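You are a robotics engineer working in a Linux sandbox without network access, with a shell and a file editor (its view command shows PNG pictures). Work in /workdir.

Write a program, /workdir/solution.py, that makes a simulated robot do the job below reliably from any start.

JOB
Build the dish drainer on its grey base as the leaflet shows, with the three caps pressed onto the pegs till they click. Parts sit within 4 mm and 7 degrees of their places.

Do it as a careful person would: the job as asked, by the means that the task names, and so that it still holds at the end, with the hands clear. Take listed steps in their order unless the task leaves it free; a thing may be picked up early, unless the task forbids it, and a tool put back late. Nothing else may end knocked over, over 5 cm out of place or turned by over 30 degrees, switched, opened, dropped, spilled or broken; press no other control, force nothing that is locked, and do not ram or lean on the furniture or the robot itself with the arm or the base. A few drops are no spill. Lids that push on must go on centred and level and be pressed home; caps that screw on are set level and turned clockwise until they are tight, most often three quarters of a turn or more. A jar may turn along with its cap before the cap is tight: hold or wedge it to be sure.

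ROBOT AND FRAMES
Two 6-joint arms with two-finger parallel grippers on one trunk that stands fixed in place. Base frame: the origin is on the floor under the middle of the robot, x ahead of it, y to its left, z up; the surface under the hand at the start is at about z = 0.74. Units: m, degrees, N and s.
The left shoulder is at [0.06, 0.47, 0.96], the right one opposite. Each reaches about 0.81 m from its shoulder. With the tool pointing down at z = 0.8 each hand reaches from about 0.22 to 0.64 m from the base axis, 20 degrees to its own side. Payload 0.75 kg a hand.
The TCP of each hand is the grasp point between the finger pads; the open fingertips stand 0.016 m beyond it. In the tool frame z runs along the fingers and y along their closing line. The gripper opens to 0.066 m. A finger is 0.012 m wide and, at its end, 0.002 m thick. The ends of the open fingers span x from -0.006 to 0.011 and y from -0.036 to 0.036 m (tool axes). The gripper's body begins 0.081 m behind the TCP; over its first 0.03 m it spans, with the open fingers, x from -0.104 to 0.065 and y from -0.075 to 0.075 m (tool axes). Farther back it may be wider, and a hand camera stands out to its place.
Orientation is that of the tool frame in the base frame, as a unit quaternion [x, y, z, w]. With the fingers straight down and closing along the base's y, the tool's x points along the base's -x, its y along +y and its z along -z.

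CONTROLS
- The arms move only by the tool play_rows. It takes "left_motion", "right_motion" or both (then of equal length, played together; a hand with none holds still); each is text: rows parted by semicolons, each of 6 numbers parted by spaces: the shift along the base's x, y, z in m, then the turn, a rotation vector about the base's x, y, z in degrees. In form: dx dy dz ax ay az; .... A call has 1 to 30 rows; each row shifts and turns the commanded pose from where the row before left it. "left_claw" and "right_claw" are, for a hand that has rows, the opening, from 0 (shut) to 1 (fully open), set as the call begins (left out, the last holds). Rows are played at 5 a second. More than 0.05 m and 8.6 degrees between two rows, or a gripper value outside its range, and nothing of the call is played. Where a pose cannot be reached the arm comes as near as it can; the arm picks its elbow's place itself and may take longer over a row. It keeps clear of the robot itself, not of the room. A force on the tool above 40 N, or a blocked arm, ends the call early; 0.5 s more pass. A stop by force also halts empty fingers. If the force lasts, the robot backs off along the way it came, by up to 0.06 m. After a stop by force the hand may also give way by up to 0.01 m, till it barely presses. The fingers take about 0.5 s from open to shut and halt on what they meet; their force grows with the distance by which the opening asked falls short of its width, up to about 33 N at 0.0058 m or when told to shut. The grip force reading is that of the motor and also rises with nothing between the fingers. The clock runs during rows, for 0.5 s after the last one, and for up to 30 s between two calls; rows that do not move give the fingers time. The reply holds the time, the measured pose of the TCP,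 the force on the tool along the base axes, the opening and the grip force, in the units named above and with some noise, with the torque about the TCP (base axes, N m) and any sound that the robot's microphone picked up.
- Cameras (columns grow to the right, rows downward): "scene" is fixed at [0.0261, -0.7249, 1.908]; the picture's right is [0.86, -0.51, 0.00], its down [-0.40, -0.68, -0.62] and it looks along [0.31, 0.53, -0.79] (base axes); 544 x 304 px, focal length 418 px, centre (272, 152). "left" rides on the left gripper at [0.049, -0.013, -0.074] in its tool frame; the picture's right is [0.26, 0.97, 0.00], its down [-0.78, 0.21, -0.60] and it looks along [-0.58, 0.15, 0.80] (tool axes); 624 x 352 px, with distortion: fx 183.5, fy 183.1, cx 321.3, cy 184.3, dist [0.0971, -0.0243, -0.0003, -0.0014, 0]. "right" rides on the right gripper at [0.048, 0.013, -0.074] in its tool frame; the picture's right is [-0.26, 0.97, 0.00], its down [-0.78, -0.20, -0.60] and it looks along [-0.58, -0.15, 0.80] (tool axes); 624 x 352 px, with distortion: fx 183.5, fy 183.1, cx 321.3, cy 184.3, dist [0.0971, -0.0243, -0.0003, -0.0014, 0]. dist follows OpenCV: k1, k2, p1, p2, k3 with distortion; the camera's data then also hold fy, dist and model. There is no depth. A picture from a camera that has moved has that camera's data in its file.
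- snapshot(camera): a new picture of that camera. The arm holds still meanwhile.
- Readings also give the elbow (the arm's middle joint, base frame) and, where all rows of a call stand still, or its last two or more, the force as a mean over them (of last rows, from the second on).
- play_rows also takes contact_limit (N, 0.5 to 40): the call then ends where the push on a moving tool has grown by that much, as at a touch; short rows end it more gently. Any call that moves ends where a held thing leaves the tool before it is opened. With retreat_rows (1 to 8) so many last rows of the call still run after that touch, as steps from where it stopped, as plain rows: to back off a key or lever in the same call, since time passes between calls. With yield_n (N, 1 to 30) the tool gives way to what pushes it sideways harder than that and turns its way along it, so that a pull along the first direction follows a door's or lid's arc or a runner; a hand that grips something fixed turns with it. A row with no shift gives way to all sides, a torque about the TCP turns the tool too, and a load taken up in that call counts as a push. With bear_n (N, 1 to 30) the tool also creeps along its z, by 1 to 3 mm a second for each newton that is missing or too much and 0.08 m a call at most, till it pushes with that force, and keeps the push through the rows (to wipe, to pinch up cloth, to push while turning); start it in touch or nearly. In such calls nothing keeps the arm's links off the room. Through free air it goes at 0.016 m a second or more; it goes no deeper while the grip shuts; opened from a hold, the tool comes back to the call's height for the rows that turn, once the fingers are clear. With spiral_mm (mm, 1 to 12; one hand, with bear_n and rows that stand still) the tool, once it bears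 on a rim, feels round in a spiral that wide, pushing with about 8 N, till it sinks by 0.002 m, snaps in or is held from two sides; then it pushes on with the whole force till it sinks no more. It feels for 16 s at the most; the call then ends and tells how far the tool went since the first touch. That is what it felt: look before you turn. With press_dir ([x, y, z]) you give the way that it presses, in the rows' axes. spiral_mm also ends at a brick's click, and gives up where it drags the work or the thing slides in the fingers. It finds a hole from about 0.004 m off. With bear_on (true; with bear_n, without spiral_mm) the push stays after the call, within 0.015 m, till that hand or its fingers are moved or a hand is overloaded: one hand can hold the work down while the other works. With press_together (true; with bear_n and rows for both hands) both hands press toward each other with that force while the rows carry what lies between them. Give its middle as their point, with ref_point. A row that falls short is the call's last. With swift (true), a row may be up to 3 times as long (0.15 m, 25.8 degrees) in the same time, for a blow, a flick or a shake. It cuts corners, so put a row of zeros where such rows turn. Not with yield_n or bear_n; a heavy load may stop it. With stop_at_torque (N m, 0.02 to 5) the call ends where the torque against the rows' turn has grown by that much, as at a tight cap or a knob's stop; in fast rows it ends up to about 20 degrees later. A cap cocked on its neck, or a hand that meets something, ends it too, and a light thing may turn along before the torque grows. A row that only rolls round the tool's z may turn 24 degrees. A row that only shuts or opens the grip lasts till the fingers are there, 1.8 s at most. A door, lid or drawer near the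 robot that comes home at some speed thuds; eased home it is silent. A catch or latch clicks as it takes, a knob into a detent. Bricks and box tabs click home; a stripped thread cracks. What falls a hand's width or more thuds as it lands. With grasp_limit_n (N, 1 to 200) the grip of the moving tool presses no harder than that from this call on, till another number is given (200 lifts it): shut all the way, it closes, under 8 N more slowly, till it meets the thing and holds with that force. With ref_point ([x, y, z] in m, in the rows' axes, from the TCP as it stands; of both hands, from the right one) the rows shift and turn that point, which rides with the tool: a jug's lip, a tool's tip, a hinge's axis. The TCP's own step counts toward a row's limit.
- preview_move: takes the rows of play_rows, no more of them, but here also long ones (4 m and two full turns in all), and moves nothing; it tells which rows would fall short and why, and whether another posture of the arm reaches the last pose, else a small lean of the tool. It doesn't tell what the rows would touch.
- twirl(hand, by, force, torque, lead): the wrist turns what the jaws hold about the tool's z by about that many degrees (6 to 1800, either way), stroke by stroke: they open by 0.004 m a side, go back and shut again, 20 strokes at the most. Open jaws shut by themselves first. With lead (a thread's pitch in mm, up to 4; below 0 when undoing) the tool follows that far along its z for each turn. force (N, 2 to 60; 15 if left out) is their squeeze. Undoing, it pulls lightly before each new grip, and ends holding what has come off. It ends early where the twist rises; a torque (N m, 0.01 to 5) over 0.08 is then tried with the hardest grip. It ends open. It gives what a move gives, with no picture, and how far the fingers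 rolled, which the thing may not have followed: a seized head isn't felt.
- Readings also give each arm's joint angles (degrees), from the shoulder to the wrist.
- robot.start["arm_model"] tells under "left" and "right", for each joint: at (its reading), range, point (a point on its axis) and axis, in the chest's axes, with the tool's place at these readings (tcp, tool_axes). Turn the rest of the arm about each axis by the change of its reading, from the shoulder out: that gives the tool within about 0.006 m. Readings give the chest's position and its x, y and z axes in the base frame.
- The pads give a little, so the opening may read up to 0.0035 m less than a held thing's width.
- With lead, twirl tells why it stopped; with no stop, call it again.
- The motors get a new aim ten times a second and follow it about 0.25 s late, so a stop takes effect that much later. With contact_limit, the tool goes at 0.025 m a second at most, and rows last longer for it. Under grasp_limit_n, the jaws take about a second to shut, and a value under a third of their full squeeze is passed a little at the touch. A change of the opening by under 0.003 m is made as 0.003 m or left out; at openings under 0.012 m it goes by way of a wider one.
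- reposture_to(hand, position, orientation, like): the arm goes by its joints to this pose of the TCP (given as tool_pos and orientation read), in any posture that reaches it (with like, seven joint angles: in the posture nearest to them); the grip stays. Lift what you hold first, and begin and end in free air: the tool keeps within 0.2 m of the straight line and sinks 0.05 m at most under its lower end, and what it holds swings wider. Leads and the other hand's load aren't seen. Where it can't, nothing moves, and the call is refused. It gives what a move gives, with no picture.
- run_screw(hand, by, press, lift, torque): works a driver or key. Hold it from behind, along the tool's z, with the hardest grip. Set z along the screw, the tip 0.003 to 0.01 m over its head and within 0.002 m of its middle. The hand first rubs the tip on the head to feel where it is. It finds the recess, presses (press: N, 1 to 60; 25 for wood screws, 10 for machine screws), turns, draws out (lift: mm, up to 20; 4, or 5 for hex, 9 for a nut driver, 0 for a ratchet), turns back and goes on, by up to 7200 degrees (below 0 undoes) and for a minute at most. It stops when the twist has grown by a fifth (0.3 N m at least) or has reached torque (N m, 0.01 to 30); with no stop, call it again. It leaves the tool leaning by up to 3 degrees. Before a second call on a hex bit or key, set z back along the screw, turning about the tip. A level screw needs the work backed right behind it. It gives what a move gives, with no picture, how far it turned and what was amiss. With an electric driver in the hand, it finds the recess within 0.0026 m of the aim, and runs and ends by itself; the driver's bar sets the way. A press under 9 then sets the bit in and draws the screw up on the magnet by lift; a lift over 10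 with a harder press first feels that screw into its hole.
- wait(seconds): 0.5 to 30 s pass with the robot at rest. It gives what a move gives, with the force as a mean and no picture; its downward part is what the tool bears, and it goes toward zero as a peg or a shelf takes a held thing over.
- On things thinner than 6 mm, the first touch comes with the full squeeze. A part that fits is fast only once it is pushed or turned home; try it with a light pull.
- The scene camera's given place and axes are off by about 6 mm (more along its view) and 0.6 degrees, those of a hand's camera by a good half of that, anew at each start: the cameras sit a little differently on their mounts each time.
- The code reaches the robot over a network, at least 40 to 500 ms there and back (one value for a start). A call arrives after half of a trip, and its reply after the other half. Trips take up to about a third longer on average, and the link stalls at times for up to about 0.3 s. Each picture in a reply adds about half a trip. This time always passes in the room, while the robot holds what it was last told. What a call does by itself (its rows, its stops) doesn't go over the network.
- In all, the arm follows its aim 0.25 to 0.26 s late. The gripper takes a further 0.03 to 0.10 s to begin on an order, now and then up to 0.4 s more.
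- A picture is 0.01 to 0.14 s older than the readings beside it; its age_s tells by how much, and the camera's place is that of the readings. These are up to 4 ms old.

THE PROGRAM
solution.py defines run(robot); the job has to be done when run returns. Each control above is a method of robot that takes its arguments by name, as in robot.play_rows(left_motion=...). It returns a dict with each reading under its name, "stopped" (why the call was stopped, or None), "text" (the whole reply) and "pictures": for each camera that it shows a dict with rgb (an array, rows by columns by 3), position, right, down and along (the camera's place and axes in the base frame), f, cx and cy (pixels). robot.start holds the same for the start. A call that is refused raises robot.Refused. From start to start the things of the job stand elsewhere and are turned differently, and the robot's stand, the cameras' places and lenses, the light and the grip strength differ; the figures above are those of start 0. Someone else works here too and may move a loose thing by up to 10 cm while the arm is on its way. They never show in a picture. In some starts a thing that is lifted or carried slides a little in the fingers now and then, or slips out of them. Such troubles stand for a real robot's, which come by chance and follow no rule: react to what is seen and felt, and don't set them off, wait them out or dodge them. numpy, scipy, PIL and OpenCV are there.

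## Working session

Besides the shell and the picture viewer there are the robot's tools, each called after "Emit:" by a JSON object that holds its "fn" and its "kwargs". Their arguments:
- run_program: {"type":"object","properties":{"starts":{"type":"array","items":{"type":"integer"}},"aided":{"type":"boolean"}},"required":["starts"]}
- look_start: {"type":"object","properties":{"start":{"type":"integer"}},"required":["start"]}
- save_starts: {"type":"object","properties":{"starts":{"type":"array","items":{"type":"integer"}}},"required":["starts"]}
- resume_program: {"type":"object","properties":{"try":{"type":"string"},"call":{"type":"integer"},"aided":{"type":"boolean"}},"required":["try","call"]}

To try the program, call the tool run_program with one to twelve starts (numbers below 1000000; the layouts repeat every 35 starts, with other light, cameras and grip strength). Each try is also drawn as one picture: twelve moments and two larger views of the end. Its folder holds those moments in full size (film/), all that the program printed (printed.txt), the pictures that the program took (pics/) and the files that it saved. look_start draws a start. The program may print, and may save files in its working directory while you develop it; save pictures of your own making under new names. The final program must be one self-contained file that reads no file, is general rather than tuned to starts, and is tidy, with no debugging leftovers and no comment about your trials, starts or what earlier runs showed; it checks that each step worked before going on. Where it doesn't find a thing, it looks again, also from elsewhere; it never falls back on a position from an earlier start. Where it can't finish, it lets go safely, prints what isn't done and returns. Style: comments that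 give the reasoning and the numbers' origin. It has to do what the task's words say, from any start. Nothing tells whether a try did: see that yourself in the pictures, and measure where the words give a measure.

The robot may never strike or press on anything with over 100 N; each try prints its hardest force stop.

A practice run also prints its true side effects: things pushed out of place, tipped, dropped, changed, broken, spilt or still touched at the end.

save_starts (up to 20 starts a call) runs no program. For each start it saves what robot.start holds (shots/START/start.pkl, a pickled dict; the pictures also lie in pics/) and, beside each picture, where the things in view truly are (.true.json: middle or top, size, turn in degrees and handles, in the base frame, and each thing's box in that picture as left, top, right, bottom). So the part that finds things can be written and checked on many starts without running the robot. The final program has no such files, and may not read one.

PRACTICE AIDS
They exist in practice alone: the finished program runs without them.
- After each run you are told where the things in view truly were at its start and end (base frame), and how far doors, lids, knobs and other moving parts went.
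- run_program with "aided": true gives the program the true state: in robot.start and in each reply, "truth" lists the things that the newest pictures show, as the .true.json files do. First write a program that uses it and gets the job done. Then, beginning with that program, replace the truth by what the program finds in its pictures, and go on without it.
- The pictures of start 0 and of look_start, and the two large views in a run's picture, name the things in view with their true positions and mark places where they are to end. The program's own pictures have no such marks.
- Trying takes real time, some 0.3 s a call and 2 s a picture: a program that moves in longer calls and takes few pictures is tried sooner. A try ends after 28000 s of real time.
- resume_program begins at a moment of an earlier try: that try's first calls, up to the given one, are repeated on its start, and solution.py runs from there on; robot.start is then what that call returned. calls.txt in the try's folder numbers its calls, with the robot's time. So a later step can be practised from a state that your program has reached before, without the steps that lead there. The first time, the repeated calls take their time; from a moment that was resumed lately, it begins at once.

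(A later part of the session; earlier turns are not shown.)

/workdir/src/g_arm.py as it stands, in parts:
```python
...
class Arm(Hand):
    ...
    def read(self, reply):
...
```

Emit:
{"fn": "run_program", "kwargs": {"starts": [189,190,191,192,193,194,195,196,197,198]}}

```text
start 189: the program ran to its end; ended at 1194 s after 750 calls; force stops 0; side effects: none; picture: runs/053_start189/film.png
truly, at the start (base frame, m): drainer base middle [0.422, 0.058, 0.75], turned 166.0 degrees; notched bearer middle [0.519, 0.47, 0.753], turned 86.0 degrees; notched bearer middle [0.445, 0.61, 0.753], turned 114.0 degrees; hoop rail middle [0.489, 0.276, 0.754], turned 2.0 degrees; hoop rail middle [0.505, 0.353, 0.754], turned 1.0 degrees; peg rail middle [0.481, 0.396, 0.761], turned -1.0 degrees; plate hoop middle [0.506, -0.149, 0.794], turned -83.0 degrees; plate hoop middle [0.511, -0.192, 0.794], turned -83.0 degrees; plate hoop middle [0.516, -0.236, 0.794], turned -83.0 degrees; plate hoop middle [0.521, -0.28, 0.794], turned -83.0 degrees; plate hoop middle [0.526, -0.324, 0.794], turned -83.0 degrees; glass peg middle [0.416, -0.181, 0.8], turned -83.0 degrees; glass peg middle [0.423, -0.247, 0.8], turned -83.0 degrees; glass peg middle [0.431, -0.312, 0.8], turned -83.0 degrees; cutlery cup middle [0.349, -0.208, 0.785], turned 86.0 degrees; peg cap middle [0.34, -0.27, 0.749], turned 111.0 degrees
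truly, at the end (base frame, m): drainer base middle [0.422, 0.06, 0.75], turned 166.0 degrees; notched bearer middle [0.305, 0.088, 0.759], turned -14.0 degrees; notched bearer middle [0.538, 0.032, 0.759], turned -14.0 degrees; hoop rail middle [0.422, 0.06, 0.771], turned -14.0 degrees; hoop rail middle [0.44, 0.134, 0.771], turned -14.0 degrees; peg rail middle [0.404, -0.013, 0.778], turned 166.0 degrees; plate hoop middle [0.525, 0.074, 0.817], turned -14.0 degrees; plate hoop middle [0.431, 0.097, 0.817], turned -14.0 degrees; plate hoop middle [0.478, 0.086, 0.817], turned -14.0 degrees; plate hoop middle [0.384, 0.108, 0.817], turned -14.0 degrees; plate hoop middle [0.338, 0.12, 0.817], turned -14.0 degrees; glass peg middle [0.497, -0.036, 0.823], turned -14.0 degrees; glass peg middle [0.438, -0.022, 0.823], turned 1.0 degrees; glass peg middle [0.381, -0.008, 0.823], turned -118.0 degrees; cutlery cup middle [0.299, 0.012, 0.829], turned 28.0 degrees; peg cap middle [0.438, -0.022, 0.875], turned 39.0 degrees
The drainer is built.

start 190: the program ran to its end; ended at 1294 s after 1075 calls; force stops 0; side effects: none; picture: runs/053_start190/film.png
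truly, at the start (base frame, m): drainer base middle [0.504, 0.138, 0.75], turned -86.0 degrees; notched bearer middle [0.482, 0.494, 0.753], turned -91.0 degrees; notched bearer middle [0.444, 0.636, 0.753], turned 30.0 degrees; hoop rail middle [0.509, 0.346, 0.754], turned 3.0 degrees; hoop rail middle [0.532, 0.398, 0.754], turned -2.0 degrees; peg rail middle [0.513, 0.442, 0.761], turned 1.0 degrees; plate hoop middle [0.588, -0.08, 0.794], turned -88.0 degrees; plate hoop middle [0.59, -0.124, 0.794], turned -88.0 degrees; plate hoop middle [0.592, -0.168, 0.794], turned -88.0 degrees; plate hoop middle [0.594, -0.212, 0.794], turned -88.0 degrees; plate hoop middle [0.596, -0.256, 0.794], turned -88.0 degrees; glass peg middle [0.496, -0.106, 0.8], turned -88.0 degrees; glass peg middle [0.499, -0.172, 0.8], turned -88.0 degrees; glass peg middle [0.502, -0.238, 0.8], turned -88.0 degrees; cutlery cup middle [0.551, -0.351, 0.785], turned 133.0 degrees; peg cap middle [0.411, -0.262, 0.749], turned -17.0 degrees
truly, at the end (base frame, m): drainer base middle [0.446, 0.143, 0.75], turned -85.0 degrees; notched bearer middle [0.436, 0.262, 0.759], turned -85.0 degrees; notched bearer middle [0.457, 0.023, 0.759], turned 95.0 degrees; hoop rail middle [0.447, 0.143, 0.771], turned -85.0 degrees; hoop rail middle [0.371, 0.136, 0.771], turned -85.0 degrees; peg rail middle [0.523, 0.15, 0.778], turned -85.0 degrees; plate hoop middle [0.418, 0.044, 0.817], turned -85.0 degrees; plate hoop middle [0.413, 0.093, 0.817], turned -85.0 degrees; plate hoop middle [0.405, 0.187, 0.817], turned -85.0 degrees; plate hoop middle [0.401, 0.233, 0.817], turned -85.0 degrees; plate hoop middle [0.409, 0.141, 0.817], turned -85.0 degrees; glass peg middle [0.525, 0.126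, 0.823], turned -97.0 degrees; glass peg middle [0.519, 0.186, 0.823], turned -71.0 degrees; glass peg middle [0.514, 0.246, 0.823], turned -58.0 degrees; cutlery cup middle [0.532, 0.042, 0.829], turned -119.0 degrees; peg cap middle [0.514, 0.246, 0.875], turned 163.0 degrees
The drainer is built.

start 191: the program ran to its end; ended at 986 s after 687 calls; force stops 0; side effects: none; picture: runs/053_start191/film.png
truly, at the start (base frame, m): drainer base middle [0.436, -0.02, 0.75], turned -92.0 degrees; notched bearer middle [0.42, 0.355, 0.753], turned -90.0 degrees; notched bearer middle [0.441, 0.416, 0.753], turned 97.0 degrees; hoop rail middle [0.42, 0.221, 0.754], turned -4.0 degrees; hoop rail middle [0.417, 0.514, 0.754], turned 19.0 degrees; peg rail middle [0.405, 0.293, 0.761], turned 5.0 degrees; plate hoop middle [0.531, -0.238, 0.794], turned -84.0 degrees; plate hoop middle [0.536, -0.282, 0.794], turned -84.0 degrees; plate hoop middle [0.541, -0.325, 0.794], turned -84.0 degrees; plate hoop middle [0.546, -0.369, 0.794], turned -84.0 degrees; plate hoop middle [0.551, -0.413, 0.794], turned -84.0 degrees; glass peg middle [0.441, -0.27, 0.8], turned -84.0 degrees; glass peg middle [0.448, -0.336, 0.8], turned -84.0 degrees; glass peg middle [0.456, -0.401, 0.8], turned -84.0 degrees; cutlery cup middle [0.326, -0.245, 0.785], turned 169.0 degrees; peg cap middle [0.517, -0.534, 0.749], turned 110.0 degrees
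truly, at the end (base frame, m): drainer base middle [0.395, -0.024, 0.75], turned -93.0 degrees; notched bearer middle [0.389, -0.144, 0.759], turned 87.0 degrees; notched bearer middle [0.401, 0.096, 0.759], turned 87.0 degrees; hoop rail middle [0.319, -0.02, 0.771], turned -93.0 degrees; hoop rail middle [0.395, -0.024, 0.771], turned 87.0 degrees; peg rail middle [0.471, -0.028, 0.778], turned -93.0 degrees; plate hoop middle [0.36, 0.026, 0.817], turned -93.0 degrees; plate hoop middle [0.358, -0.022, 0.817], turned -93.0 degrees; plate hoop middle [0.353, -0.118, 0.817], turned -93.0 degrees; plate hoop middle [0.355, -0.068, 0.817], turned -93.0 degrees; plate hoop middle [0.362, 0.074, 0.817], turned -93.0 degrees; glass peg middle [0.476, 0.067, 0.823], turned 27.0 degrees; glass peg middle [0.474, 0.008, 0.823], turned 27.0 degrees; glass peg middle [0.47, -0.052, 0.823], turned -122.0 degrees; cutlery cup middle [0.466, -0.136, 0.829], turned 106.0 degrees; peg cap middle [0.476, 0.067, 0.875], turned -89.0 degrees
The drainer is built.

start 192: the program ran to its end; ended at 1219 s after 819 calls; force stops 0; side effects: none; picture: runs/053_start192/film.png
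truly, at the start (base frame, m): drainer base middle [0.396, 0.1, 0.75], turned 8.0 degrees; notched bearer middle [0.315, 0.506, 0.753], turned -84.0 degrees; notched bearer middle [0.526, 0.579, 0.753], turned -134.0 degrees; hoop rail middle [0.365, 0.319, 0.754], turned -14.0 degrees; hoop rail middle [0.366, 0.4, 0.754], turned -2.0 degrees; peg rail middle [0.375, 0.45, 0.761], turned 0.0 degrees; plate hoop middle [0.49, -0.114, 0.794], turned -101.0 degrees; plate hoop middle [0.482, -0.157, 0.794], turned -101.0 degrees; plate hoop middle [0.473, -0.2, 0.794], turned -101.0 degrees; plate hoop middle [0.465, -0.244, 0.794], turned -101.0 degrees; plate hoop middle [0.457, -0.287, 0.794], turned -101.0 degrees; glass peg middle [0.395, -0.118, 0.8], turned -101.0 degrees; glass peg middle [0.382, -0.183, 0.8], turned -101.0 degrees; glass peg middle [0.369, -0.247, 0.8], turned -101.0 degrees; cutlery cup middle [0.282, -0.383, 0.785], turned 57.0 degrees; peg cap middle [0.311, -0.196, 0.749], turned -94.0 degrees
truly, at the end (base frame, m): drainer base middle [0.374, 0.074, 0.75], turned 8.0 degrees; notched bearer middle [0.256, 0.058, 0.759], turned -172.0 degrees; notched bearer middle [0.493, 0.089, 0.759], turned -172.0 degrees; hoop rail middle [0.375, 0.073, 0.771], turned 8.0 degrees; hoop rail middle [0.385, -0.002, 0.771], turned -172.0 degrees; peg rail middle [0.365, 0.149, 0.778], turned 8.0 degrees; plate hoop middle [0.285, 0.023, 0.817], turned 8.0 degrees; plate hoop middle [0.332, 0.03, 0.817], turned 8.0 degrees; plate hoop middle [0.38, 0.035, 0.817], turned 8.0 degrees; plate hoop middle [0.427, 0.042, 0.817], turned 8.0 degrees; plate hoop middle [0.476, 0.049, 0.817], turned -172.0 degrees; glass peg middle [0.389, 0.152, 0.823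], turned -51.0 degrees; glass peg middle [0.329, 0.144, 0.823], turned 7.0 degrees; glass peg middle [0.269, 0.136, 0.823], turned 7.0 degrees; cutlery cup middle [0.472, 0.163, 0.829], turned -12.0 degrees; peg cap middle [0.389, 0.152, 0.875], turned -11.0 degrees
Trouble: the hand does not get to the peg
The drainer is built.

start 193: the program ran to its end; ended at 1032 s after 811 calls; force stops 0; side effects: none; picture: runs/053_start193/film.png
truly, at the start (base frame, m): drainer base middle [0.55, 0.014, 0.75], turned -6.0 degrees; notched bearer middle [0.459, 0.408, 0.753], turned -84.0 degrees; notched bearer middle [0.55, 0.516, 0.753], turned 100.0 degrees; hoop rail middle [0.505, 0.247, 0.754], turned 2.0 degrees; hoop rail middle [0.525, 0.295, 0.754], turned 0.0 degrees; peg rail middle [0.521, 0.359, 0.761], turned 0.0 degrees; plate hoop middle [0.614, -0.207, 0.794], turned -76.0 degrees; plate hoop middle [0.625, -0.249, 0.794], turned -76.0 degrees; plate hoop middle [0.635, -0.292, 0.794], turned -76.0 degrees; plate hoop middle [0.646, -0.335, 0.794], turned -76.0 degrees; plate hoop middle [0.656, -0.378, 0.794], turned -76.0 degrees; glass peg middle [0.529, -0.25, 0.8], turned -76.0 degrees; glass peg middle [0.545, -0.314, 0.8], turned -76.0 degrees; glass peg middle [0.56, -0.378, 0.8], turned -76.0 degrees; cutlery cup middle [0.487, -0.502, 0.785], turned -61.0 degrees; peg cap middle [0.444, -0.197, 0.749], turned 74.0 degrees
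truly, at the end (base frame, m): drainer base middle [0.445, -0.038, 0.75], turned -7.0 degrees; notched bearer middle [0.325, -0.024, 0.759], turned 173.0 degrees; notched bearer middle [0.564, -0.051, 0.759], turned -7.0 degrees; hoop rail middle [0.436, -0.113, 0.771], turned -7.0 degrees; hoop rail middle [0.445, -0.037, 0.771], turned -7.0 degrees; peg rail middle [0.453, 0.038, 0.778], turned -7.0 degrees; plate hoop middle [0.345, -0.063, 0.817], turned -7.0 degrees; plate hoop middle [0.393, -0.069, 0.817], turned -7.0 degrees; plate hoop middle [0.441, -0.074, 0.817], turned -7.0 degrees; plate hoop middle [0.488, -0.08, 0.817], turned -7.0 degrees; plate hoop middle [0.536, -0.086, 0.817], turned -7.0 degrees; glass peg middle [0.477, 0.036, 0.823], turned 7.0 degrees; glass peg middle [0.417, 0.042, 0.823], turned 38.0 degrees; glass peg middle [0.358, 0.049, 0.823], turned 39.0 degrees; cutlery cup middle [0.56, 0.026, 0.829], turned 83.0 degrees; peg cap middle [0.417, 0.042, 0.875], turned 25.0 degrees
The drainer is built.

start 194: the program ran to its end; ended at 976 s after 831 calls; force stops 0; side effects: none; picture: runs/053_start194/film.png
truly, at the start (base frame, m): drainer base middle [0.57, -0.02, 0.75], turned -93.0 degrees; notched bearer middle [0.526, 0.386, 0.753], turned -92.0 degrees; notched bearer middle [0.507, 0.504, 0.753], turned -35.0 degrees; hoop rail middle [0.531, 0.199, 0.754], turned -2.0 degrees; hoop rail middle [0.621, 0.26, 0.754], turned 0.0 degrees; peg rail middle [0.553, 0.308, 0.761], turned 1.0 degrees; plate hoop middle [0.615, -0.25, 0.794], turned -98.0 degrees; plate hoop middle [0.609, -0.293, 0.794], turned -98.0 degrees; plate hoop middle [0.603, -0.337, 0.794], turned -98.0 degrees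; plate hoop middle [0.597, -0.381, 0.794], turned -98.0 degrees; plate hoop middle [0.591, -0.424, 0.794], turned -98.0 degrees; glass peg middle [0.52, -0.259, 0.8], turned -98.0 degrees; glass peg middle [0.511, -0.324, 0.8], turned -98.0 degrees; glass peg middle [0.502, -0.39, 0.8], turned -98.0 degrees; cutlery cup middle [0.408, -0.276, 0.785], turned -21.0 degrees; peg cap middle [0.388, -0.144, 0.749], turned 60.0 degrees
truly, at the end (base frame, m): drainer base middle [0.45, -0.026, 0.75], turned -94.0 degrees; notched bearer middle [0.458, 0.094, 0.759], turned -94.0 degrees; notched bearer middle [0.442, -0.146, 0.759], turned -94.0 degrees; hoop rail middle [0.45, -0.026, 0.771], turned -94.0 degrees; hoop rail middle [0.374, -0.021, 0.771], turned -94.0 degrees; peg rail middle [0.526, -0.031, 0.778], turned -94.0 degrees; plate hoop middle [0.406, -0.12, 0.817], turned -94.0 degrees; plate hoop middle [0.41, -0.072, 0.817], turned -94.0 degrees; plate hoop middle [0.413, -0.024, 0.817], turned -94.0 degrees; plate hoop middle [0.415, 0.024, 0.817], turned -94.0 degrees; plate hoop middle [0.419, 0.072, 0.817], turned -94.0 degrees; glass peg middle [0.524, -0.055, 0.823], turned -152.0 degrees; glass peg middle [0.528, 0.005, 0.823], turned -137.0 degrees; glass peg middle [0.532, 0.064, 0.823], turned -138.0 degrees; cutlery cup middle [0.518, -0.139, 0.829], turned -85.0 degrees; peg cap middle [0.532, 0.064, 0.875], turned 57.0 degrees
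The drainer is built.

start 195: the program ran to its end; ended at 926 s after 733 calls; force stops 0; side effects: none; picture: runs/053_start195/film.png
truly, at the start (base frame, m): drainer base middle [0.433, 0.054, 0.75], turned -87.0 degrees; notched bearer middle [0.442, 0.625, 0.753], turned -94.0 degrees; notched bearer middle [0.437, 0.532, 0.753], turned -80.0 degrees; hoop rail middle [0.428, 0.266, 0.754], turned -6.0 degrees; hoop rail middle [0.403, 0.333, 0.754], turned -3.0 degrees; peg rail middle [0.376, 0.411, 0.761], turned 9.0 degrees; plate hoop middle [0.54, -0.189, 0.794], turned -101.0 degrees; plate hoop middle [0.532, -0.232, 0.794], turned -101.0 degrees; plate hoop middle [0.524, -0.275, 0.794], turned -101.0 degrees; plate hoop middle [0.516, -0.319, 0.794], turned -101.0 degrees; plate hoop middle [0.508, -0.362, 0.794], turned -101.0 degrees; glass peg middle [0.445, -0.193, 0.8], turned -101.0 degrees; glass peg middle [0.433, -0.258, 0.8], turned -101.0 degrees; glass peg middle [0.421, -0.323, 0.8], turned -101.0 degrees; cutlery cup middle [0.283, -0.272, 0.785], turned 63.0 degrees; peg cap middle [0.269, -0.088, 0.749], turned -151.0 degrees
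truly, at the end (base frame, m): drainer base middle [0.412, 0.029, 0.75], turned -87.0 degrees; notched bearer middle [0.419, -0.091, 0.759], turned 93.0 degrees; notched bearer middle [0.406, 0.149, 0.759], turned -87.0 degrees; hoop rail middle [0.412, 0.029, 0.771], turned -87.0 degrees; hoop rail middle [0.337, 0.025, 0.771], turned -87.0 degrees; peg rail middle [0.489, 0.034, 0.778], turned -87.0 degrees; plate hoop middle [0.375, 0.027, 0.817], turned -87.0 degrees; plate hoop middle [0.377, -0.023, 0.817], turned -87.0 degrees; plate hoop middle [0.38, -0.071, 0.817], turned -87.0 degrees; plate hoop middle [0.372, 0.075, 0.817], turned -87.0 degrees; plate hoop middle [0.37, 0.123, 0.817], turned -87.0 degrees; glass peg middle [0.484, 0.129, 0.823], turned 5.0 degrees; glass peg middle [0.487, 0.07, 0.823], turned 2.0 degrees; glass peg middle [0.49, 0.009, 0.823], turned 3.0 degrees; cutlery cup middle [0.494, -0.074, 0.829], turned 156.0 degrees; peg cap middle [0.484, 0.129, 0.875], turned -175.0 degrees
Trouble: the cap is not where it was
The drainer is built.

start 196: the program ran to its end; ended at 887 s after 702 calls; force stops 0; side effects: none; picture: runs/053_start196/film.png
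truly, at the start (base frame, m): drainer base middle [0.508, -0.009, 0.75], turned 91.0 degrees; notched bearer middle [0.486, 0.356, 0.753], turned -86.0 degrees; notched bearer middle [0.415, 0.498, 0.753], turned 163.0 degrees; hoop rail middle [0.463, 0.197, 0.754], turned 0.0 degrees; hoop rail middle [0.456, 0.249, 0.754], turned 4.0 degrees; peg rail middle [0.546, 0.313, 0.761], turned 0.0 degrees; plate hoop middle [0.602, -0.252, 0.794], turned -90.0 degrees; plate hoop middle [0.603, -0.296, 0.794], turned -90.0 degrees; plate hoop middle [0.603, -0.34, 0.794], turned -90.0 degrees; plate hoop middle [0.603, -0.384, 0.794], turned -90.0 degrees; plate hoop middle [0.603, -0.428, 0.794], turned -90.0 degrees; glass peg middle [0.509, -0.274, 0.8], turned -90.0 degrees; glass peg middle [0.51, -0.34, 0.8], turned -90.0 degrees; glass peg middle [0.51, -0.406, 0.8], turned -90.0 degrees; cutlery cup middle [0.382, -0.492, 0.785], turned -131.0 degrees; peg cap middle [0.386, -0.31, 0.749], turned 121.0 degrees
truly, at the end (base frame, m): drainer base middle [0.391, -0.041, 0.75], turned 90.0 degrees; notched bearer middle [0.392, 0.08, 0.759], turned -90.0 degrees; notched bearer middle [0.392, -0.16, 0.759], turned -90.0 degrees; hoop rail middle [0.392, -0.04, 0.771], turned -90.0 degrees; hoop rail middle [0.316, -0.04, 0.771], turned -90.0 degrees; peg rail middle [0.468, -0.04, 0.778], turned -90.0 degrees; plate hoop middle [0.354, -0.088, 0.817], turned -90.0 degrees; plate hoop middle [0.354, -0.134, 0.817], turned -90.0 degrees; plate hoop middle [0.354, 0.058, 0.817], turned -90.0 degrees; plate hoop middle [0.354, 0.008, 0.817], turned -90.0 degrees; plate hoop middle [0.355, -0.04, 0.817], turned -90.0 degrees; glass peg middle [0.469, 0.056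, 0.823], turned 15.0 degrees; glass peg middle [0.468, -0.004, 0.823], turned 0.0 degrees; glass peg middle [0.468, -0.064, 0.823], turned 16.0 degrees; cutlery cup middle [0.468, -0.148, 0.829], turned -27.0 degrees; peg cap middle [0.469, 0.056, 0.875], turned 59.0 degrees
The drainer is built.

start 197: the program ran to its end; ended at 1535 s after 1041 calls; force stops 0; side effects: none; picture: runs/053_start197/film.png
truly, at the start (base frame, m): drainer base middle [0.412, -0.081, 0.75], turned -89.0 degrees; notched bearer middle [0.482, 0.33, 0.753], turned -85.0 degrees; notched bearer middle [0.326, 0.381, 0.753], turned -92.0 degrees; hoop rail middle [0.425, 0.141, 0.754], turned 1.0 degrees; hoop rail middle [0.407, 0.233, 0.754], turned -166.0 degrees; peg rail middle [0.443, 0.442, 0.761], turned 175.0 degrees; plate hoop middle [0.564, -0.326, 0.794], turned -95.0 degrees; plate hoop middle [0.56, -0.37, 0.794], turned -95.0 degrees; plate hoop middle [0.556, -0.413, 0.794], turned -95.0 degrees; plate hoop middle [0.552, -0.457, 0.794], turned -95.0 degrees; plate hoop middle [0.548, -0.501, 0.794], turned -95.0 degrees; glass peg middle [0.469, -0.339, 0.8], turned -95.0 degrees; glass peg middle [0.463, -0.405, 0.8], turned -95.0 degrees; glass peg middle [0.457, -0.471, 0.8], turned -95.0 degrees; cutlery cup middle [0.37, -0.374, 0.785], turned -41.0 degrees; peg cap middle [0.354, -0.446, 0.749], turned -142.0 degrees
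truly, at the end (base frame, m): drainer base middle [0.37, -0.083, 0.75], turned -92.0 degrees; notched bearer middle [0.366, -0.203, 0.759], turned -92.0 degrees; notched bearer middle [0.373, 0.037, 0.759], turned 89.0 degrees; hoop rail middle [0.37, -0.083, 0.771], turned -92.0 degrees; hoop rail middle [0.294, -0.081, 0.771], turned 88.0 degrees; peg rail middle [0.446, -0.085, 0.778], turned -92.0 degrees; plate hoop middle [0.329, -0.176, 0.817], turned 88.0 degrees; plate hoop middle [0.335, 0.014, 0.817], turned -91.0 degrees; plate hoop middle [0.331, -0.13, 0.817], turned -92.0 degrees; plate hoop middle [0.333, -0.035, 0.817], turned -92.0 degrees; plate hoop middle [0.332, -0.08, 0.817], turned -92.0 degrees; glass peg middle [0.449, 0.011, 0.823], turned 12.0 degrees; glass peg middle [0.445, -0.109, 0.823], turned -1.0 degrees; glass peg middle [0.446, -0.05, 0.823], turned 13.0 degrees; cutlery cup middle [0.442, -0.194, 0.829], turned -28.0 degrees; peg cap middle [0.446, -0.05, 0.875], turned 158.0 degrees
Trouble: the tray is not where it was
Trouble: stopped in row 1 (right hand): the held thing left the tool; the commanded pose is now the measured one
Trouble: stopped in row 3 (left hand): the held thing left the tool; the commanded pose is now the measured one
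Trouble: SVD did not converge
The drainer is built.

start 198: the program ran to its end; ended at 1567 s after 1218 calls; force stops 0; side effects: none; picture: runs/053_start198/film.png
truly, at the start (base frame, m): drainer base middle [0.623, 0.098, 0.75], turned -90.0 degrees; notched bearer middle [0.57, 0.505, 0.753], turned -90.0 degrees; notched bearer middle [0.599, 0.553, 0.753], turned 92.0 degrees; hoop rail middle [0.621, 0.33, 0.754], turned 1.0 degrees; hoop rail middle [0.439, 0.142, 0.754], turned -92.0 degrees; peg rail middle [0.576, 0.435, 0.761], turned 10.0 degrees; plate hoop middle [0.642, -0.114, 0.794], turned -90.0 degrees; plate hoop middle [0.642, -0.158, 0.794], turned -90.0 degrees; plate hoop middle [0.642, -0.202, 0.794], turned -90.0 degrees; plate hoop middle [0.642, -0.246, 0.794], turned -90.0 degrees; plate hoop middle [0.642, -0.29, 0.794], turned -90.0 degrees; glass peg middle [0.549, -0.136, 0.8], turned -90.0 degrees; glass peg middle [0.549, -0.202, 0.8], turned -90.0 degrees; glass peg middle [0.549, -0.268, 0.8], turned -90.0 degrees; cutlery cup middle [0.427, -0.205, 0.785], turned 96.0 degrees; peg cap middle [0.47, -0.094, 0.749], turned -17.0 degrees
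truly, at the end (base frame, m): drainer base middle [0.489, 0.127, 0.75], turned -90.0 degrees; notched bearer middle [0.49, 0.246, 0.759], turned -90.0 degrees; notched bearer middle [0.488, 0.006, 0.759], turned 90.0 degrees; hoop rail middle [0.489, 0.126, 0.771], turned -91.0 degrees; hoop rail middle [0.413, 0.127, 0.771], turned -91.0 degrees; peg rail middle [0.565, 0.126, 0.778], turned -90.0 degrees; plate hoop middle [0.45, 0.031, 0.817], turned -91.0 degrees; plate hoop middle [0.45, 0.079, 0.817], turned -91.0 degrees; plate hoop middle [0.451, 0.127, 0.817], turned -91.0 degrees; plate hoop middle [0.451, 0.223, 0.817], turned -91.0 degrees; plate hoop middle [0.451, 0.175, 0.817], turned -90.0 degrees; glass peg middle [0.565, 0.222, 0.823], turned -30.0 degrees; glass peg middle [0.565, 0.102, 0.823], turned 13.0 degrees; glass peg middle [0.565, 0.162, 0.823], turned -62.0 degrees; cutlery cup middle [0.565, 0.018, 0.829], turned -159.0 degrees; peg cap middle [0.565, 0.162, 0.875], turned 28.0 degrees
The drainer is built.
```

```bash
cd /workdir; cut -c1-220 tmp/j50.py | head -40; echo ------; cat tmp/e50.py; ls runs/053_start189 runs/053_start189/film; ls runs/053_start189/pics | tail -5; grep -c . runs/053_start189/calls.txt; tail -5 runs/053_start189/calls.txt
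```

```text
import numpy as np
D={211:"450 5 178;331 10 178;571 1 -2;448 -70 -2;451 5 -2;454 81 -2;352 -28 -2;402 -30 -2;450 -32 -2;546 -36 -2;500 -35 -2;478 80;418 83;358 85;562 77;478 80",
212:"371 -34 -93;378 86 -93;365 -154 -93;372 -34 -93;296 -30 -93;447 -38 -93;336 14 -93;334 -32 -93;331 -80 -93;328 -128 -94;339 64 -93;452 58;449 -2;446 -62;442 -146;452 58",
213:"365 -20 -93;358 -140 87;373 100 -93;366 -20 -93;290 -15 87;441 -25 -94;330 28 -94;328 -18 -94;322 -115 -94;325 -64 -94;334 80 -94;447 71;444 11;440 -49;435 -133;444 11",
182:"428 -66 -92;432 54 -92;424 -186 88;428 -66 -92;352 -63 -92;504 -68 -92;389 -113 -92;387 -160 -92;393 31 -92;392 -16 -92;390 -65 -92;507 28;505 -32;503 -92;500 -176;507 28",
183:"405 33 177;525 26 176;286 41 176;406 34 -3;411 110 -3;400 -43 177;504 66 -3;360 74 -4;456 69 -4;408 72 -3;312 77 -4;496 -48;437 -45;376 -41;292 -36;437 -45",
184:"367 -28 -91;369 92 89;365 -148 -91;367 -28 -91;291 -27 -91;443 -28 -91;331 21 -91;330 -27 -91;328 -75 -91;328 -123 -91;331 71 -91;445 68;443 8;443 -53;442 -136;443 -53",
185:"445 -33 -90;446 -152 -90;445 88 90;446 -32 -90;370 -33 -90;522 -32 -90;409 -129 -90;408 -78 -90;408 -32 -90;408 16 -90;408 61 -90;521 64;522 5;522 -56;522 -140;522 5",
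186:"388 22 176;507 15 -4;268 29 -4;388 22 -4;393 98 -4;382 -54 177;438 57 -4;344 62 -4;486 54 -4;295 65 -4;390 60 -4;478 -60;419 -56;358 -52;274 -48;419 -56",
187:"389 -59 -87;383 61 -87;396 -179 93;390 -59 -87;314 -63 -87;465 -55 -87;347 35 -87;349 -13 -87;354 -109 -87;357 -157 -87;352 -61 -87;466 -79;463 -19;460 41;472 -163;460 41",
188:"389 -41 -96;376 -159 84;401 79 84;389 -40 -96;313 -32 -96;464 -48 -96;355 12 -96;350 -38 -96;341 -130 -96;346 -86 -96;361 59 -96;474 48;468 -12;461 -72;453 -155;474 48"}
pegs=[(x,76) for x in(-96,-36,24)]
S=[[(-120,0),(120,0)]]*2+[[(0,-76),(0,0)]]*2+[[(0,76)]]+[[(48*i,-38) for i in range(-2,3)]]*5+[pegs]*3+[[(108,76)],pegs]
N='bb'+'rrR'+'h'*5+'ppp'+'Cc'
for s,t in D.items():
    P=[np.array(p.split(),float) for p in t.split(';')]; b=P[0]; d=P[1][:2]-P[2][:2]; out=[]
    line=np.degrees(np.arctan2(d[1],d[0])); yaw=b[2]+np.clip((line-b[2]+90)%180-90,-.5,.5)
    for a in np.radians([yaw,yaw+180]):
        R=np.array([[np.cos(a),np.sin(a)],[-np.sin(a),np.cos(a)]])
        out.append([min(np.linalg.norm(R@(p[:2]-b[:2])-q) for q in seats) for p,seats in zip(P[1:],S)])
    e=min(out,key=sum); turn=max(abs((p[2]-b[2]+90)%180-90) for p in P[1:] if len(p)>2)
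    print(s,'worst %.1f mm (%s), turn %.0f deg |'%(max(e),N[int(np.argmax(e))],turn),' '.join('%s%.1f'%x for x in zip(N,e)))
------
import cv2,glob,numpy as np,json
B={211:(450,5),212:(371,-34),213:(365,-20),182:(428,-66),183:(405,33),184:(367,-28),185:(445,-33),186:(388,22),187:(389,-59),188:(389,-41)}
ims=[]
for s,b in B.items():
    f=sorted(glob.glob(f'/workdir/runs/050_start{s}/film/*.png'))[-1]; im=cv2.imread(f)
    c=json.load(open(f'/workdir/runs/050_start{s}/pics/000_scene.json')) if glob.glob(f'/workdir/runs/050_start{s}/pics/000_scene.json') else json.load(open('/workdir/start0/pics/000_scene.json'))
    d=np.array([b[0]/1000,b[1]/1000,.8])-c['position']; k=im.shape[1]/544
    u=(c['cx']+c['f']*(d@c['right'])/(d@c['along']))*k; v=(c['cy']+c['f']*(d@c['down'])/(d@c['along']))*k
    r=int(62*k); crop=cv2.getRectSubPix(im,(2*r,2*r),(float(u),float(v)))
    crop=cv2.resize(crop,(390,390),interpolation=cv2.INTER_CUBIC); cv2.putText(crop,str(s),(5,22),0,.7,(0,255,255),2); ims.append(crop)
print(im.shape); cv2.imwrite('/workdir/tmp/m.jpg',np.vstack([np.hstack(ims[:5]),np.hstack(ims[5:])]),[1,92])
runs/053_start189:
calls.txt
film
film.png
pics
printed.txt
solution.py

runs/053_start189/film:
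00_0s.png
01_37s.png
02_100s.png
03_139s.png
04_197s.png
05_275s.png
06_419s.png
07_581s.png
08_754s.png
09_883s.png
10_1031s.png
11_1194s.png
795_left.png
802_right.json
802_right.png
804_right.json
804_right.png
750
746 1184.9 s play_rows
747 1185.4 s snapshot
748 1188.6 s play_rows
749 1192.5 s play_rows
750 1194.1 s play_rows
```

```bash
cd /workdir; python3 - <<'E'
s=open('tmp/j50.py').read()
i=s.index('pegs=[')
D='''import numpy as np
D={189:"422 60 166;305 88 -14;538 32 -14;422 60 -14;440 134 -14;404 -13 166;525 74 -14;431 97 -14;478 86 -14;384 108 -14;338 120 -14;497 -36;438 -22;381 -8;299 12;438 -22",
190:"446 143 -85;436 262 -85;457 23 95;447 143 -85;371 136 -85;523 150 -85;418 44 -85;413 93 -85;405 187 -85;401 233 -85;409 141 -85;525 126;519 186;514 246;532 42;514 246",
191:"395 -24 -93;389 -144 87;401 96 87;319 -20 -93;395 -24 87;471 -28 -93;360 26 -93;358 -22 -93;353 -118 -93;355 -68 -93;362 74 -93;476 67;474 8;470 -52;466 -136;476 67",
192:"374 74 8;256 58 -172;493 89 -172;375 73 8;385 -2 -172;365 149 8;285 23 8;332 30 8;380 35 8;427 42 8;476 49 -172;389 152;329 144;269 136;472 163;389 152",
193:"445 -38 -7;325 -24 173;564 -51 -7;436 -113 -7;445 -37 -7;453 38 -7;345 -63 -7;393 -69 -7;441 -74 -7;488 -80 -7;536 -86 -7;477 36;417 42;358 49;560 26;417 42",
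194:"450 -26 -94;458 94 -94;442 -146 -94;450 -26 -94;374 -21 -94;526 -31 -94;406 -120 -94;410 -72 -94;413 -24 -94;415 24 -94;419 72 -94;524 -55;528 5;532 64;518 -139;532 64",
195:"412 29 -87;419 -91 93;406 149 -87;412 29 -87;337 25 -87;489 34 -87;375 27 -87;377 -23 -87;380 -71 -87;372 75 -87;370 123 -87;484 129;487 70;490 9;494 -74;484 129",
196:"391 -41 90;392 80 -90;392 -160 -90;392 -40 -90;316 -40 -90;468 -40 -90;354 -88 -90;354 -134 -90;354 58 -90;354 8 -90;355 -40 -90;469 56;468 -4;468 -64;468 -148;469 56",
197:"370 -83 -92;366 -203 -92;373 37 89;370 -83 -92;294 -81 88;446 -85 -92;329 -176 88;335 14 -91;331 -130 -92;333 -35 -92;332 -80 -92;449 11;445 -109;446 -50;442 -194;446 -50",
198:"489 127 -90;490 246 -90;488 6 90;489 126 -91;413 127 -91;565 126 -90;450 31 -91;450 79 -91;451 127 -91;451 223 -91;451 175 -90;565 222;565 102;565 162;565 18;565 162"}
'''
open('tmp/j53.py','w').write(D+s[i:])
e=open('tmp/e50.py').read().split('\n')
e[1]="B={189:(422,60),190:(446,143),191:(395,-24),192:(374,74),193:(445,-38),194:(450,-26),195:(412,29),196:(391,-41),197:(370,-83),198:(489,127)}"
open('tmp/e53.py','w').write('\n'.join(e).replace('050_','053_'))
E
python3 tmp/j53.py; python3 tmp/e53.py
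```

```text
189 worst 1.3 mm (p), turn 0 deg | b0.3 b0.7 r0.0 r0.3 R0.9 h0.9 h0.1 h0.5 h0.3 h0.8 p0.7 p1.3 p0.3 C0.7 c1.3
190 worst 2.6 mm (h), turn 0 deg | b0.7 b0.7 r1.0 r0.8 R1.3 h1.5 h1.3 h1.2 h2.6 h1.6 p1.2 p0.7 p1.0 C0.8 c1.0
191 worst 2.1 mm (h), turn 0 deg | b0.1 b0.1 r0.2 r0.0 R0.2 h0.6 h1.0 h0.7 h2.1 h0.3 p1.1 p1.3 p0.4 C0.6 c1.1
192 worst 1.9 mm (h), turn 0 deg | b1.0 b0.7 r1.4 r1.3 R1.0 h1.5 h0.6 h1.7 h0.7 h1.9 p1.2 p0.9 p0.8 C1.0 c1.2
193 worst 1.9 mm (h), turn 0 deg | b0.9 b0.6 r0.6 r1.0 R0.8 h1.9 h1.3 h1.8 h1.3 h0.6 p1.3 p0.9 p0.7 C1.2 c0.9
194 worst 1.3 mm (h), turn 0 deg | b0.3 b0.3 r0.0 r0.2 R0.2 h0.8 h1.3 h1.1 h0.5 h0.6 p0.2 p0.3 p0.8 C0.7 c0.8
195 worst 2.2 mm (h), turn 0 deg | b0.5 b0.5 r0.0 r0.9 R1.4 h0.9 h2.0 h2.2 h0.6 h1.2 p1.3 p1.4 p0.8 C0.8 c1.3
196 worst 3.2 mm (h), turn 0 deg | b1.4 b1.4 r1.4 r1.4 R1.4 h1.4 h3.2 h3.2 h1.4 h2.2 p2.2 p1.4 p1.4 C1.4 c2.2
197 worst 1.9 mm (h), turn 1 deg | b0.5 b0.5 r0.0 r0.2 R0.2 h1.9 h0.2 h0.4 h1.2 h1.9 p0.3 p0.3 p1.3 C1.2 c1.3
198 worst 1.0 mm (b), turn 1 deg | b1.0 b1.0 r1.0 r0.6 R0.4 h0.4 h0.7 h0.3 h0.9 h0.5 p0.9 p0.4 p0.5 C1.0 c0.5
(400, 640, 3)
```

View /workdir/tmp/m.jpg

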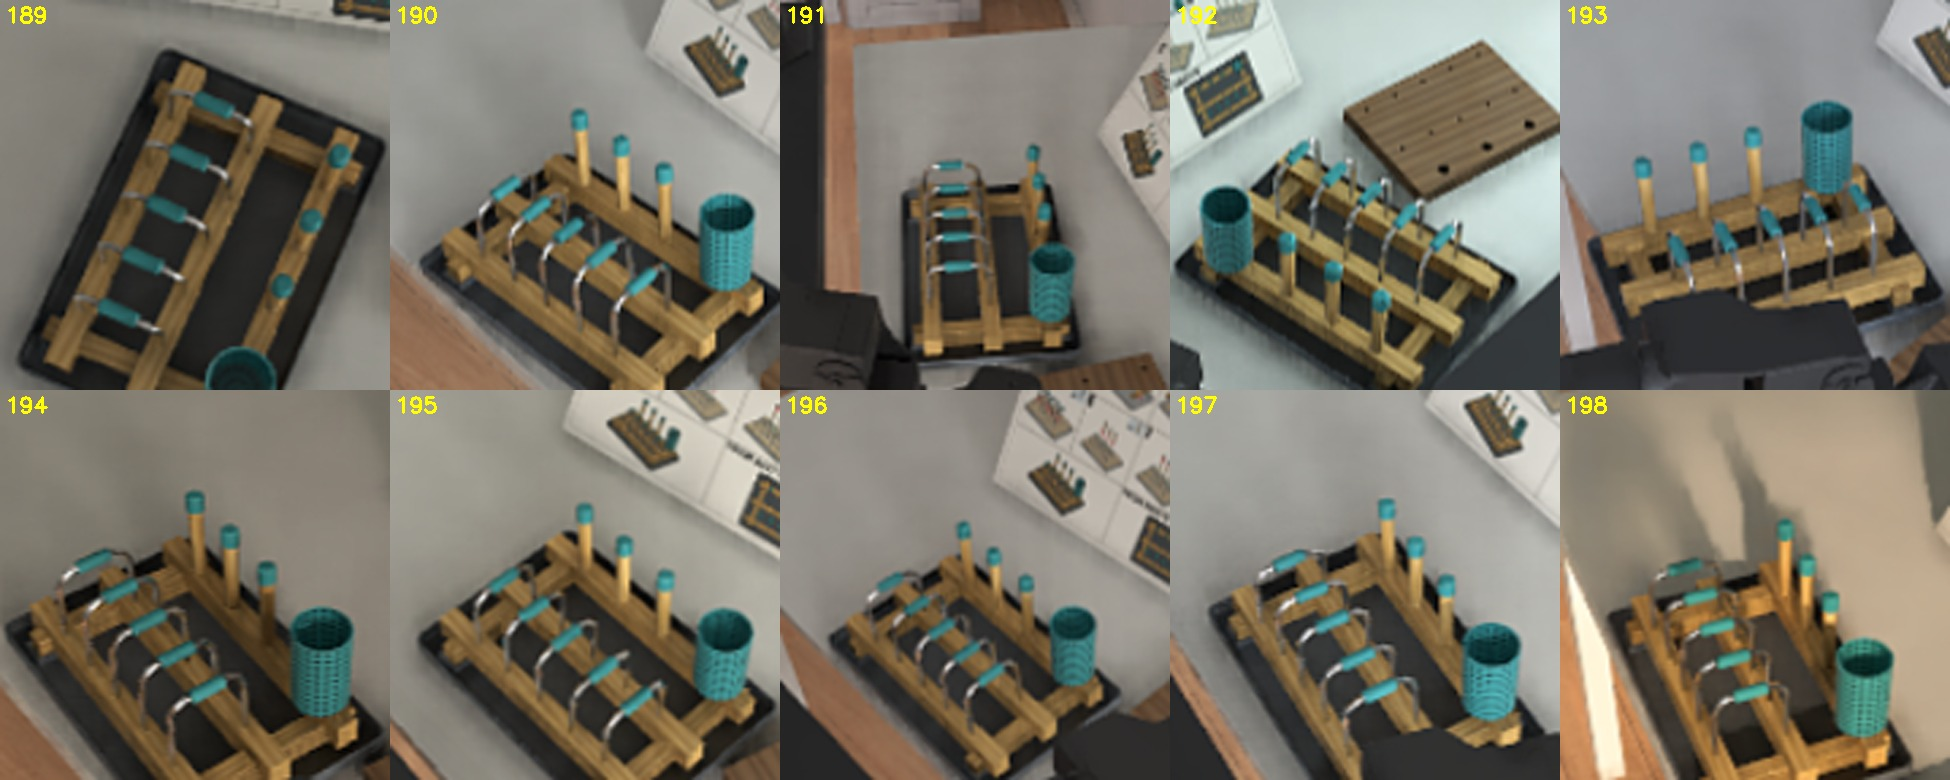

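View /workdir/runs/053_start197/film.png

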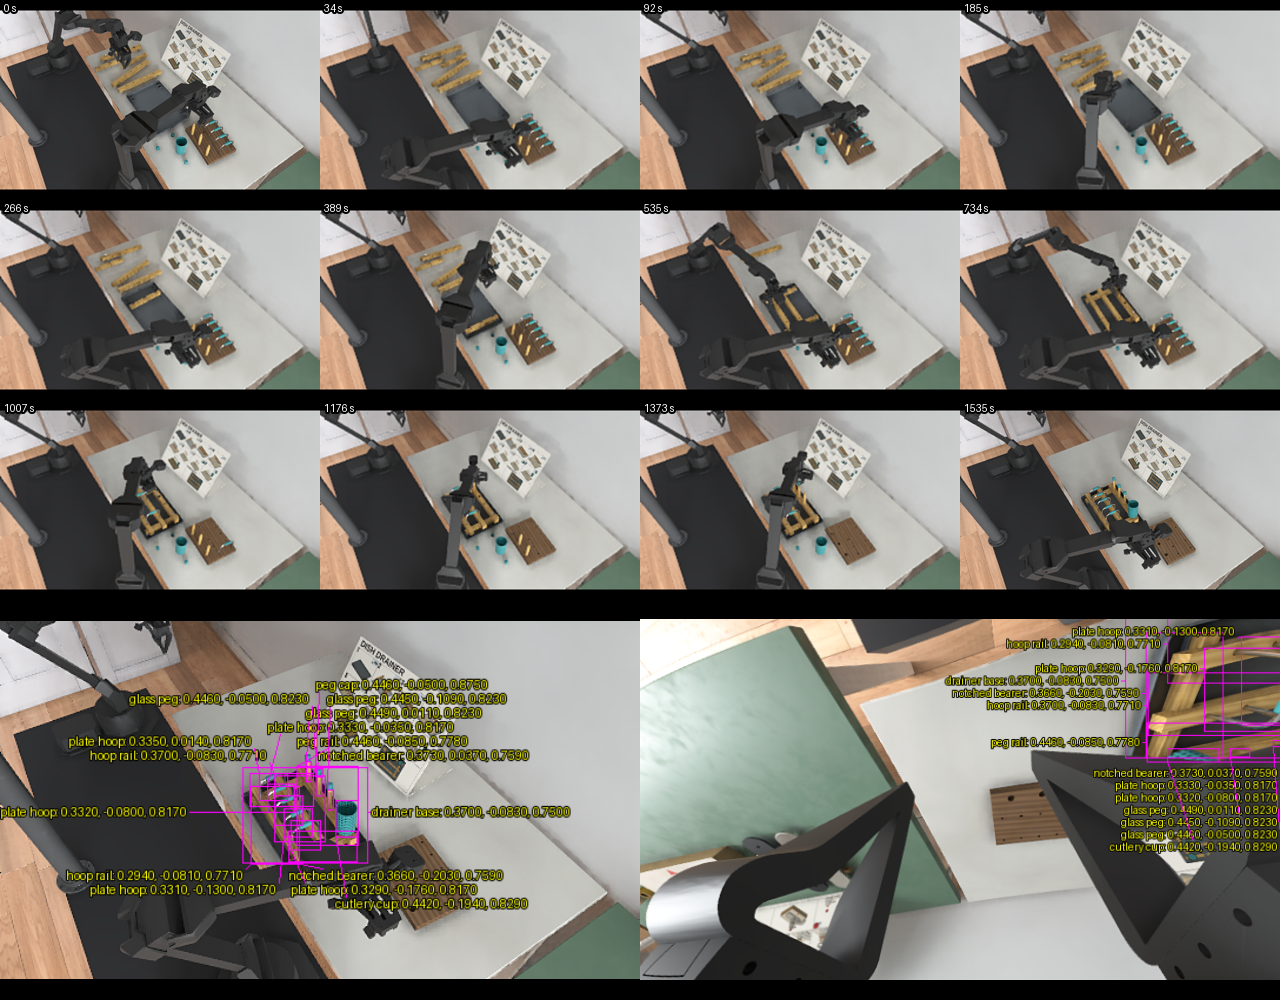

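View /workdir/runs/053_start196/film.png

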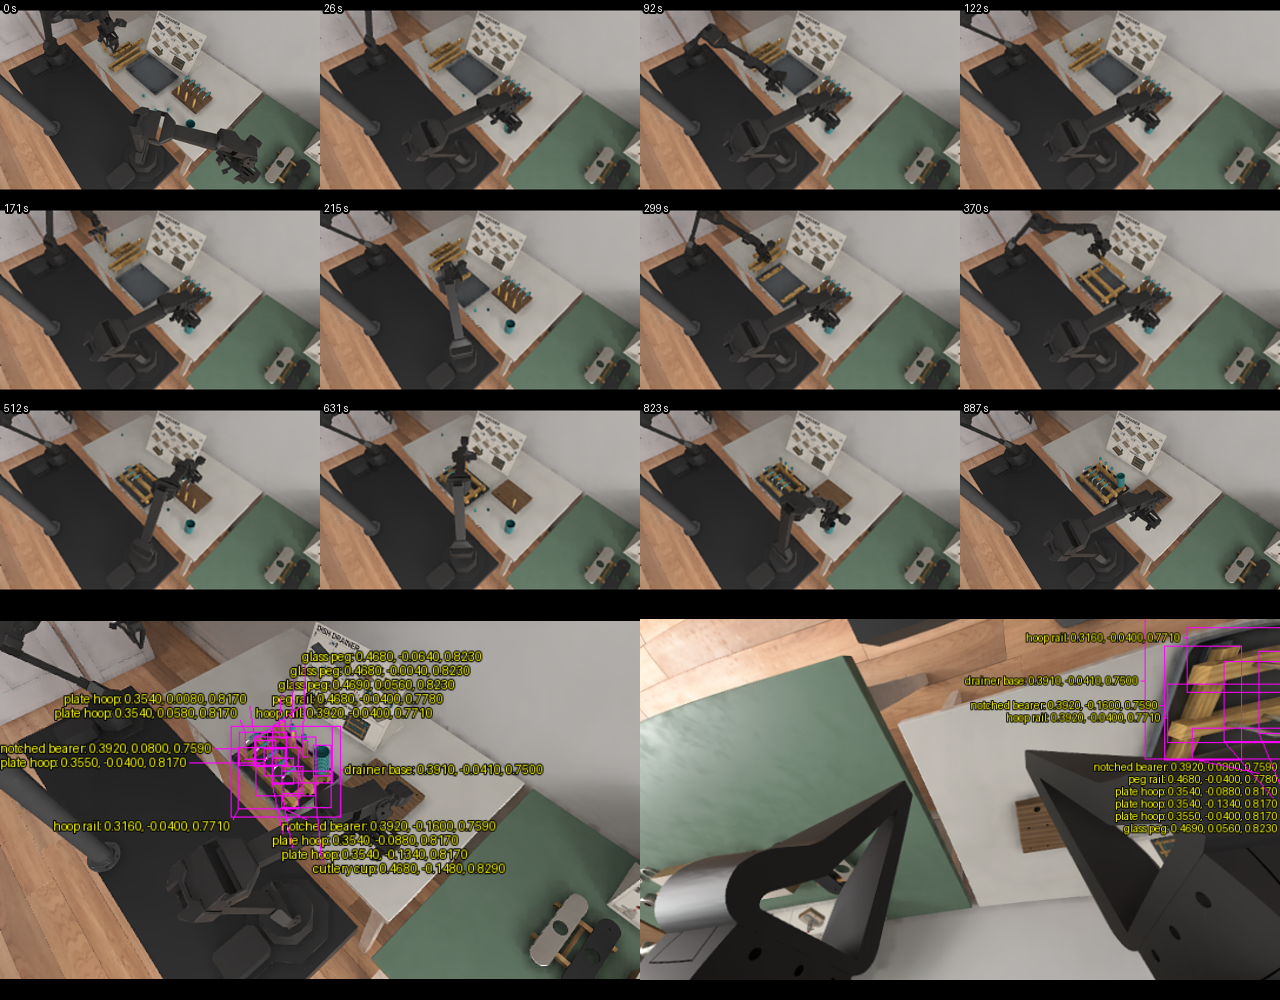

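```bash
cd /workdir; grep -n "svd\|lstsq\|pinv\|polyfit\|from_matrix\|def unit\|unit(" src/*.py | cut -c1-190; grep -l "SVD" runs/*/log.txt runs/*/printed.txt 2>/dev/null; python3 -c "import scipy,numpy; print(scipy.__version__, numpy.__version__)"
```

```text
src/a_geom.py:45:    return Rotation.from_matrix(R[:3, :3]).as_rotvec()
src/a_geom.py:69:def unit(v):
src/b_shapes.py:21:        self.edges.append((a + s * (b - a), np.tile(unit(b - a), (n, 1)), kind, np.linalg.norm(b - a) / n))
src/b_shapes.py:27:        u = unit(np.cross(axis, [0.1, 1.0, 0.05]))
src/b_shapes.py:41:                self.ring(end, radius, axis=unit(b - a))
src/b_shapes.py:66:        for eye in unit(random.normal(size=(20, 3))):
src/b_shapes.py:77:            axis, length = unit(b - a), np.linalg.norm(b - a)
src/b_shapes.py:83:                across = np.sqrt(1 - c * c) * np.cross(axis, unit(away))
src/b_shapes.py:84:                sides = [unit(away)] if material == STEEL else [c * unit(away) + across, c * unit(away) - across]
src/b_shapes.py:89:            P, D = self.circle(centre, radius, unit(eye - centre))
src/b_shapes.py:115:    axis, length = unit(b - a), np.linalg.norm(b - a)
src/c_picture.py:22:        self.given = pose(Rotation.from_matrix(axes).as_matrix(), data["position"])
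src/d_fit.py:65:                         unit(tangent[keep]), apply(body.world(), P[keep]), D[keep] @ body.world()[:3, :3].T,
src/d_fit.py:73:        across = WIRE_R * unit(np.cross(X[k] - eye, along[k]))
src/d_fit.py:102:        tangent = unit(self.picture.project(self.Xc + Dc * 1e-4)[0] - self.uv)
src/f_world.py:34:        read = pose(Rotation.from_matrix(np.array(model["tool_axes"]).T).as_matrix(),
src/f_world.py:236:        _, reach, ways = np.linalg.svd(np.vstack([v[0] for v in views]) @ root, full_matrices=False)
src/f_world.py:329:        normal = unit(pixels(x[b], ahead) - pixels(x[b]))[:, ::-1] * (-1, 1) * side
src/g_arm.py:121:            T = shift(*-unit(w[:2]) * max(over, 0)) @ T
src/h_find.py:184:            facing = unit(C[:3, 3] - hole)[2] * (1 if hole[2] else -1) > 0.15
src/m_job.py:86:        outward = unit((target - SHOULDER[arm.name]) * (1, 1, 0))
src/m_job.py:89:            T = pose(R, target - R @ (arm.camera.T[:3, 3] + distance * unit(np.array([-0.15, 0, 1]))))
src/m_job.py:342:                along = unit(body.T[:3, 0] * (1, 0, 1)) if slide or roll else np.zeros(3)
runs/053_start197/printed.txt
1.16.1 2.3.5
```

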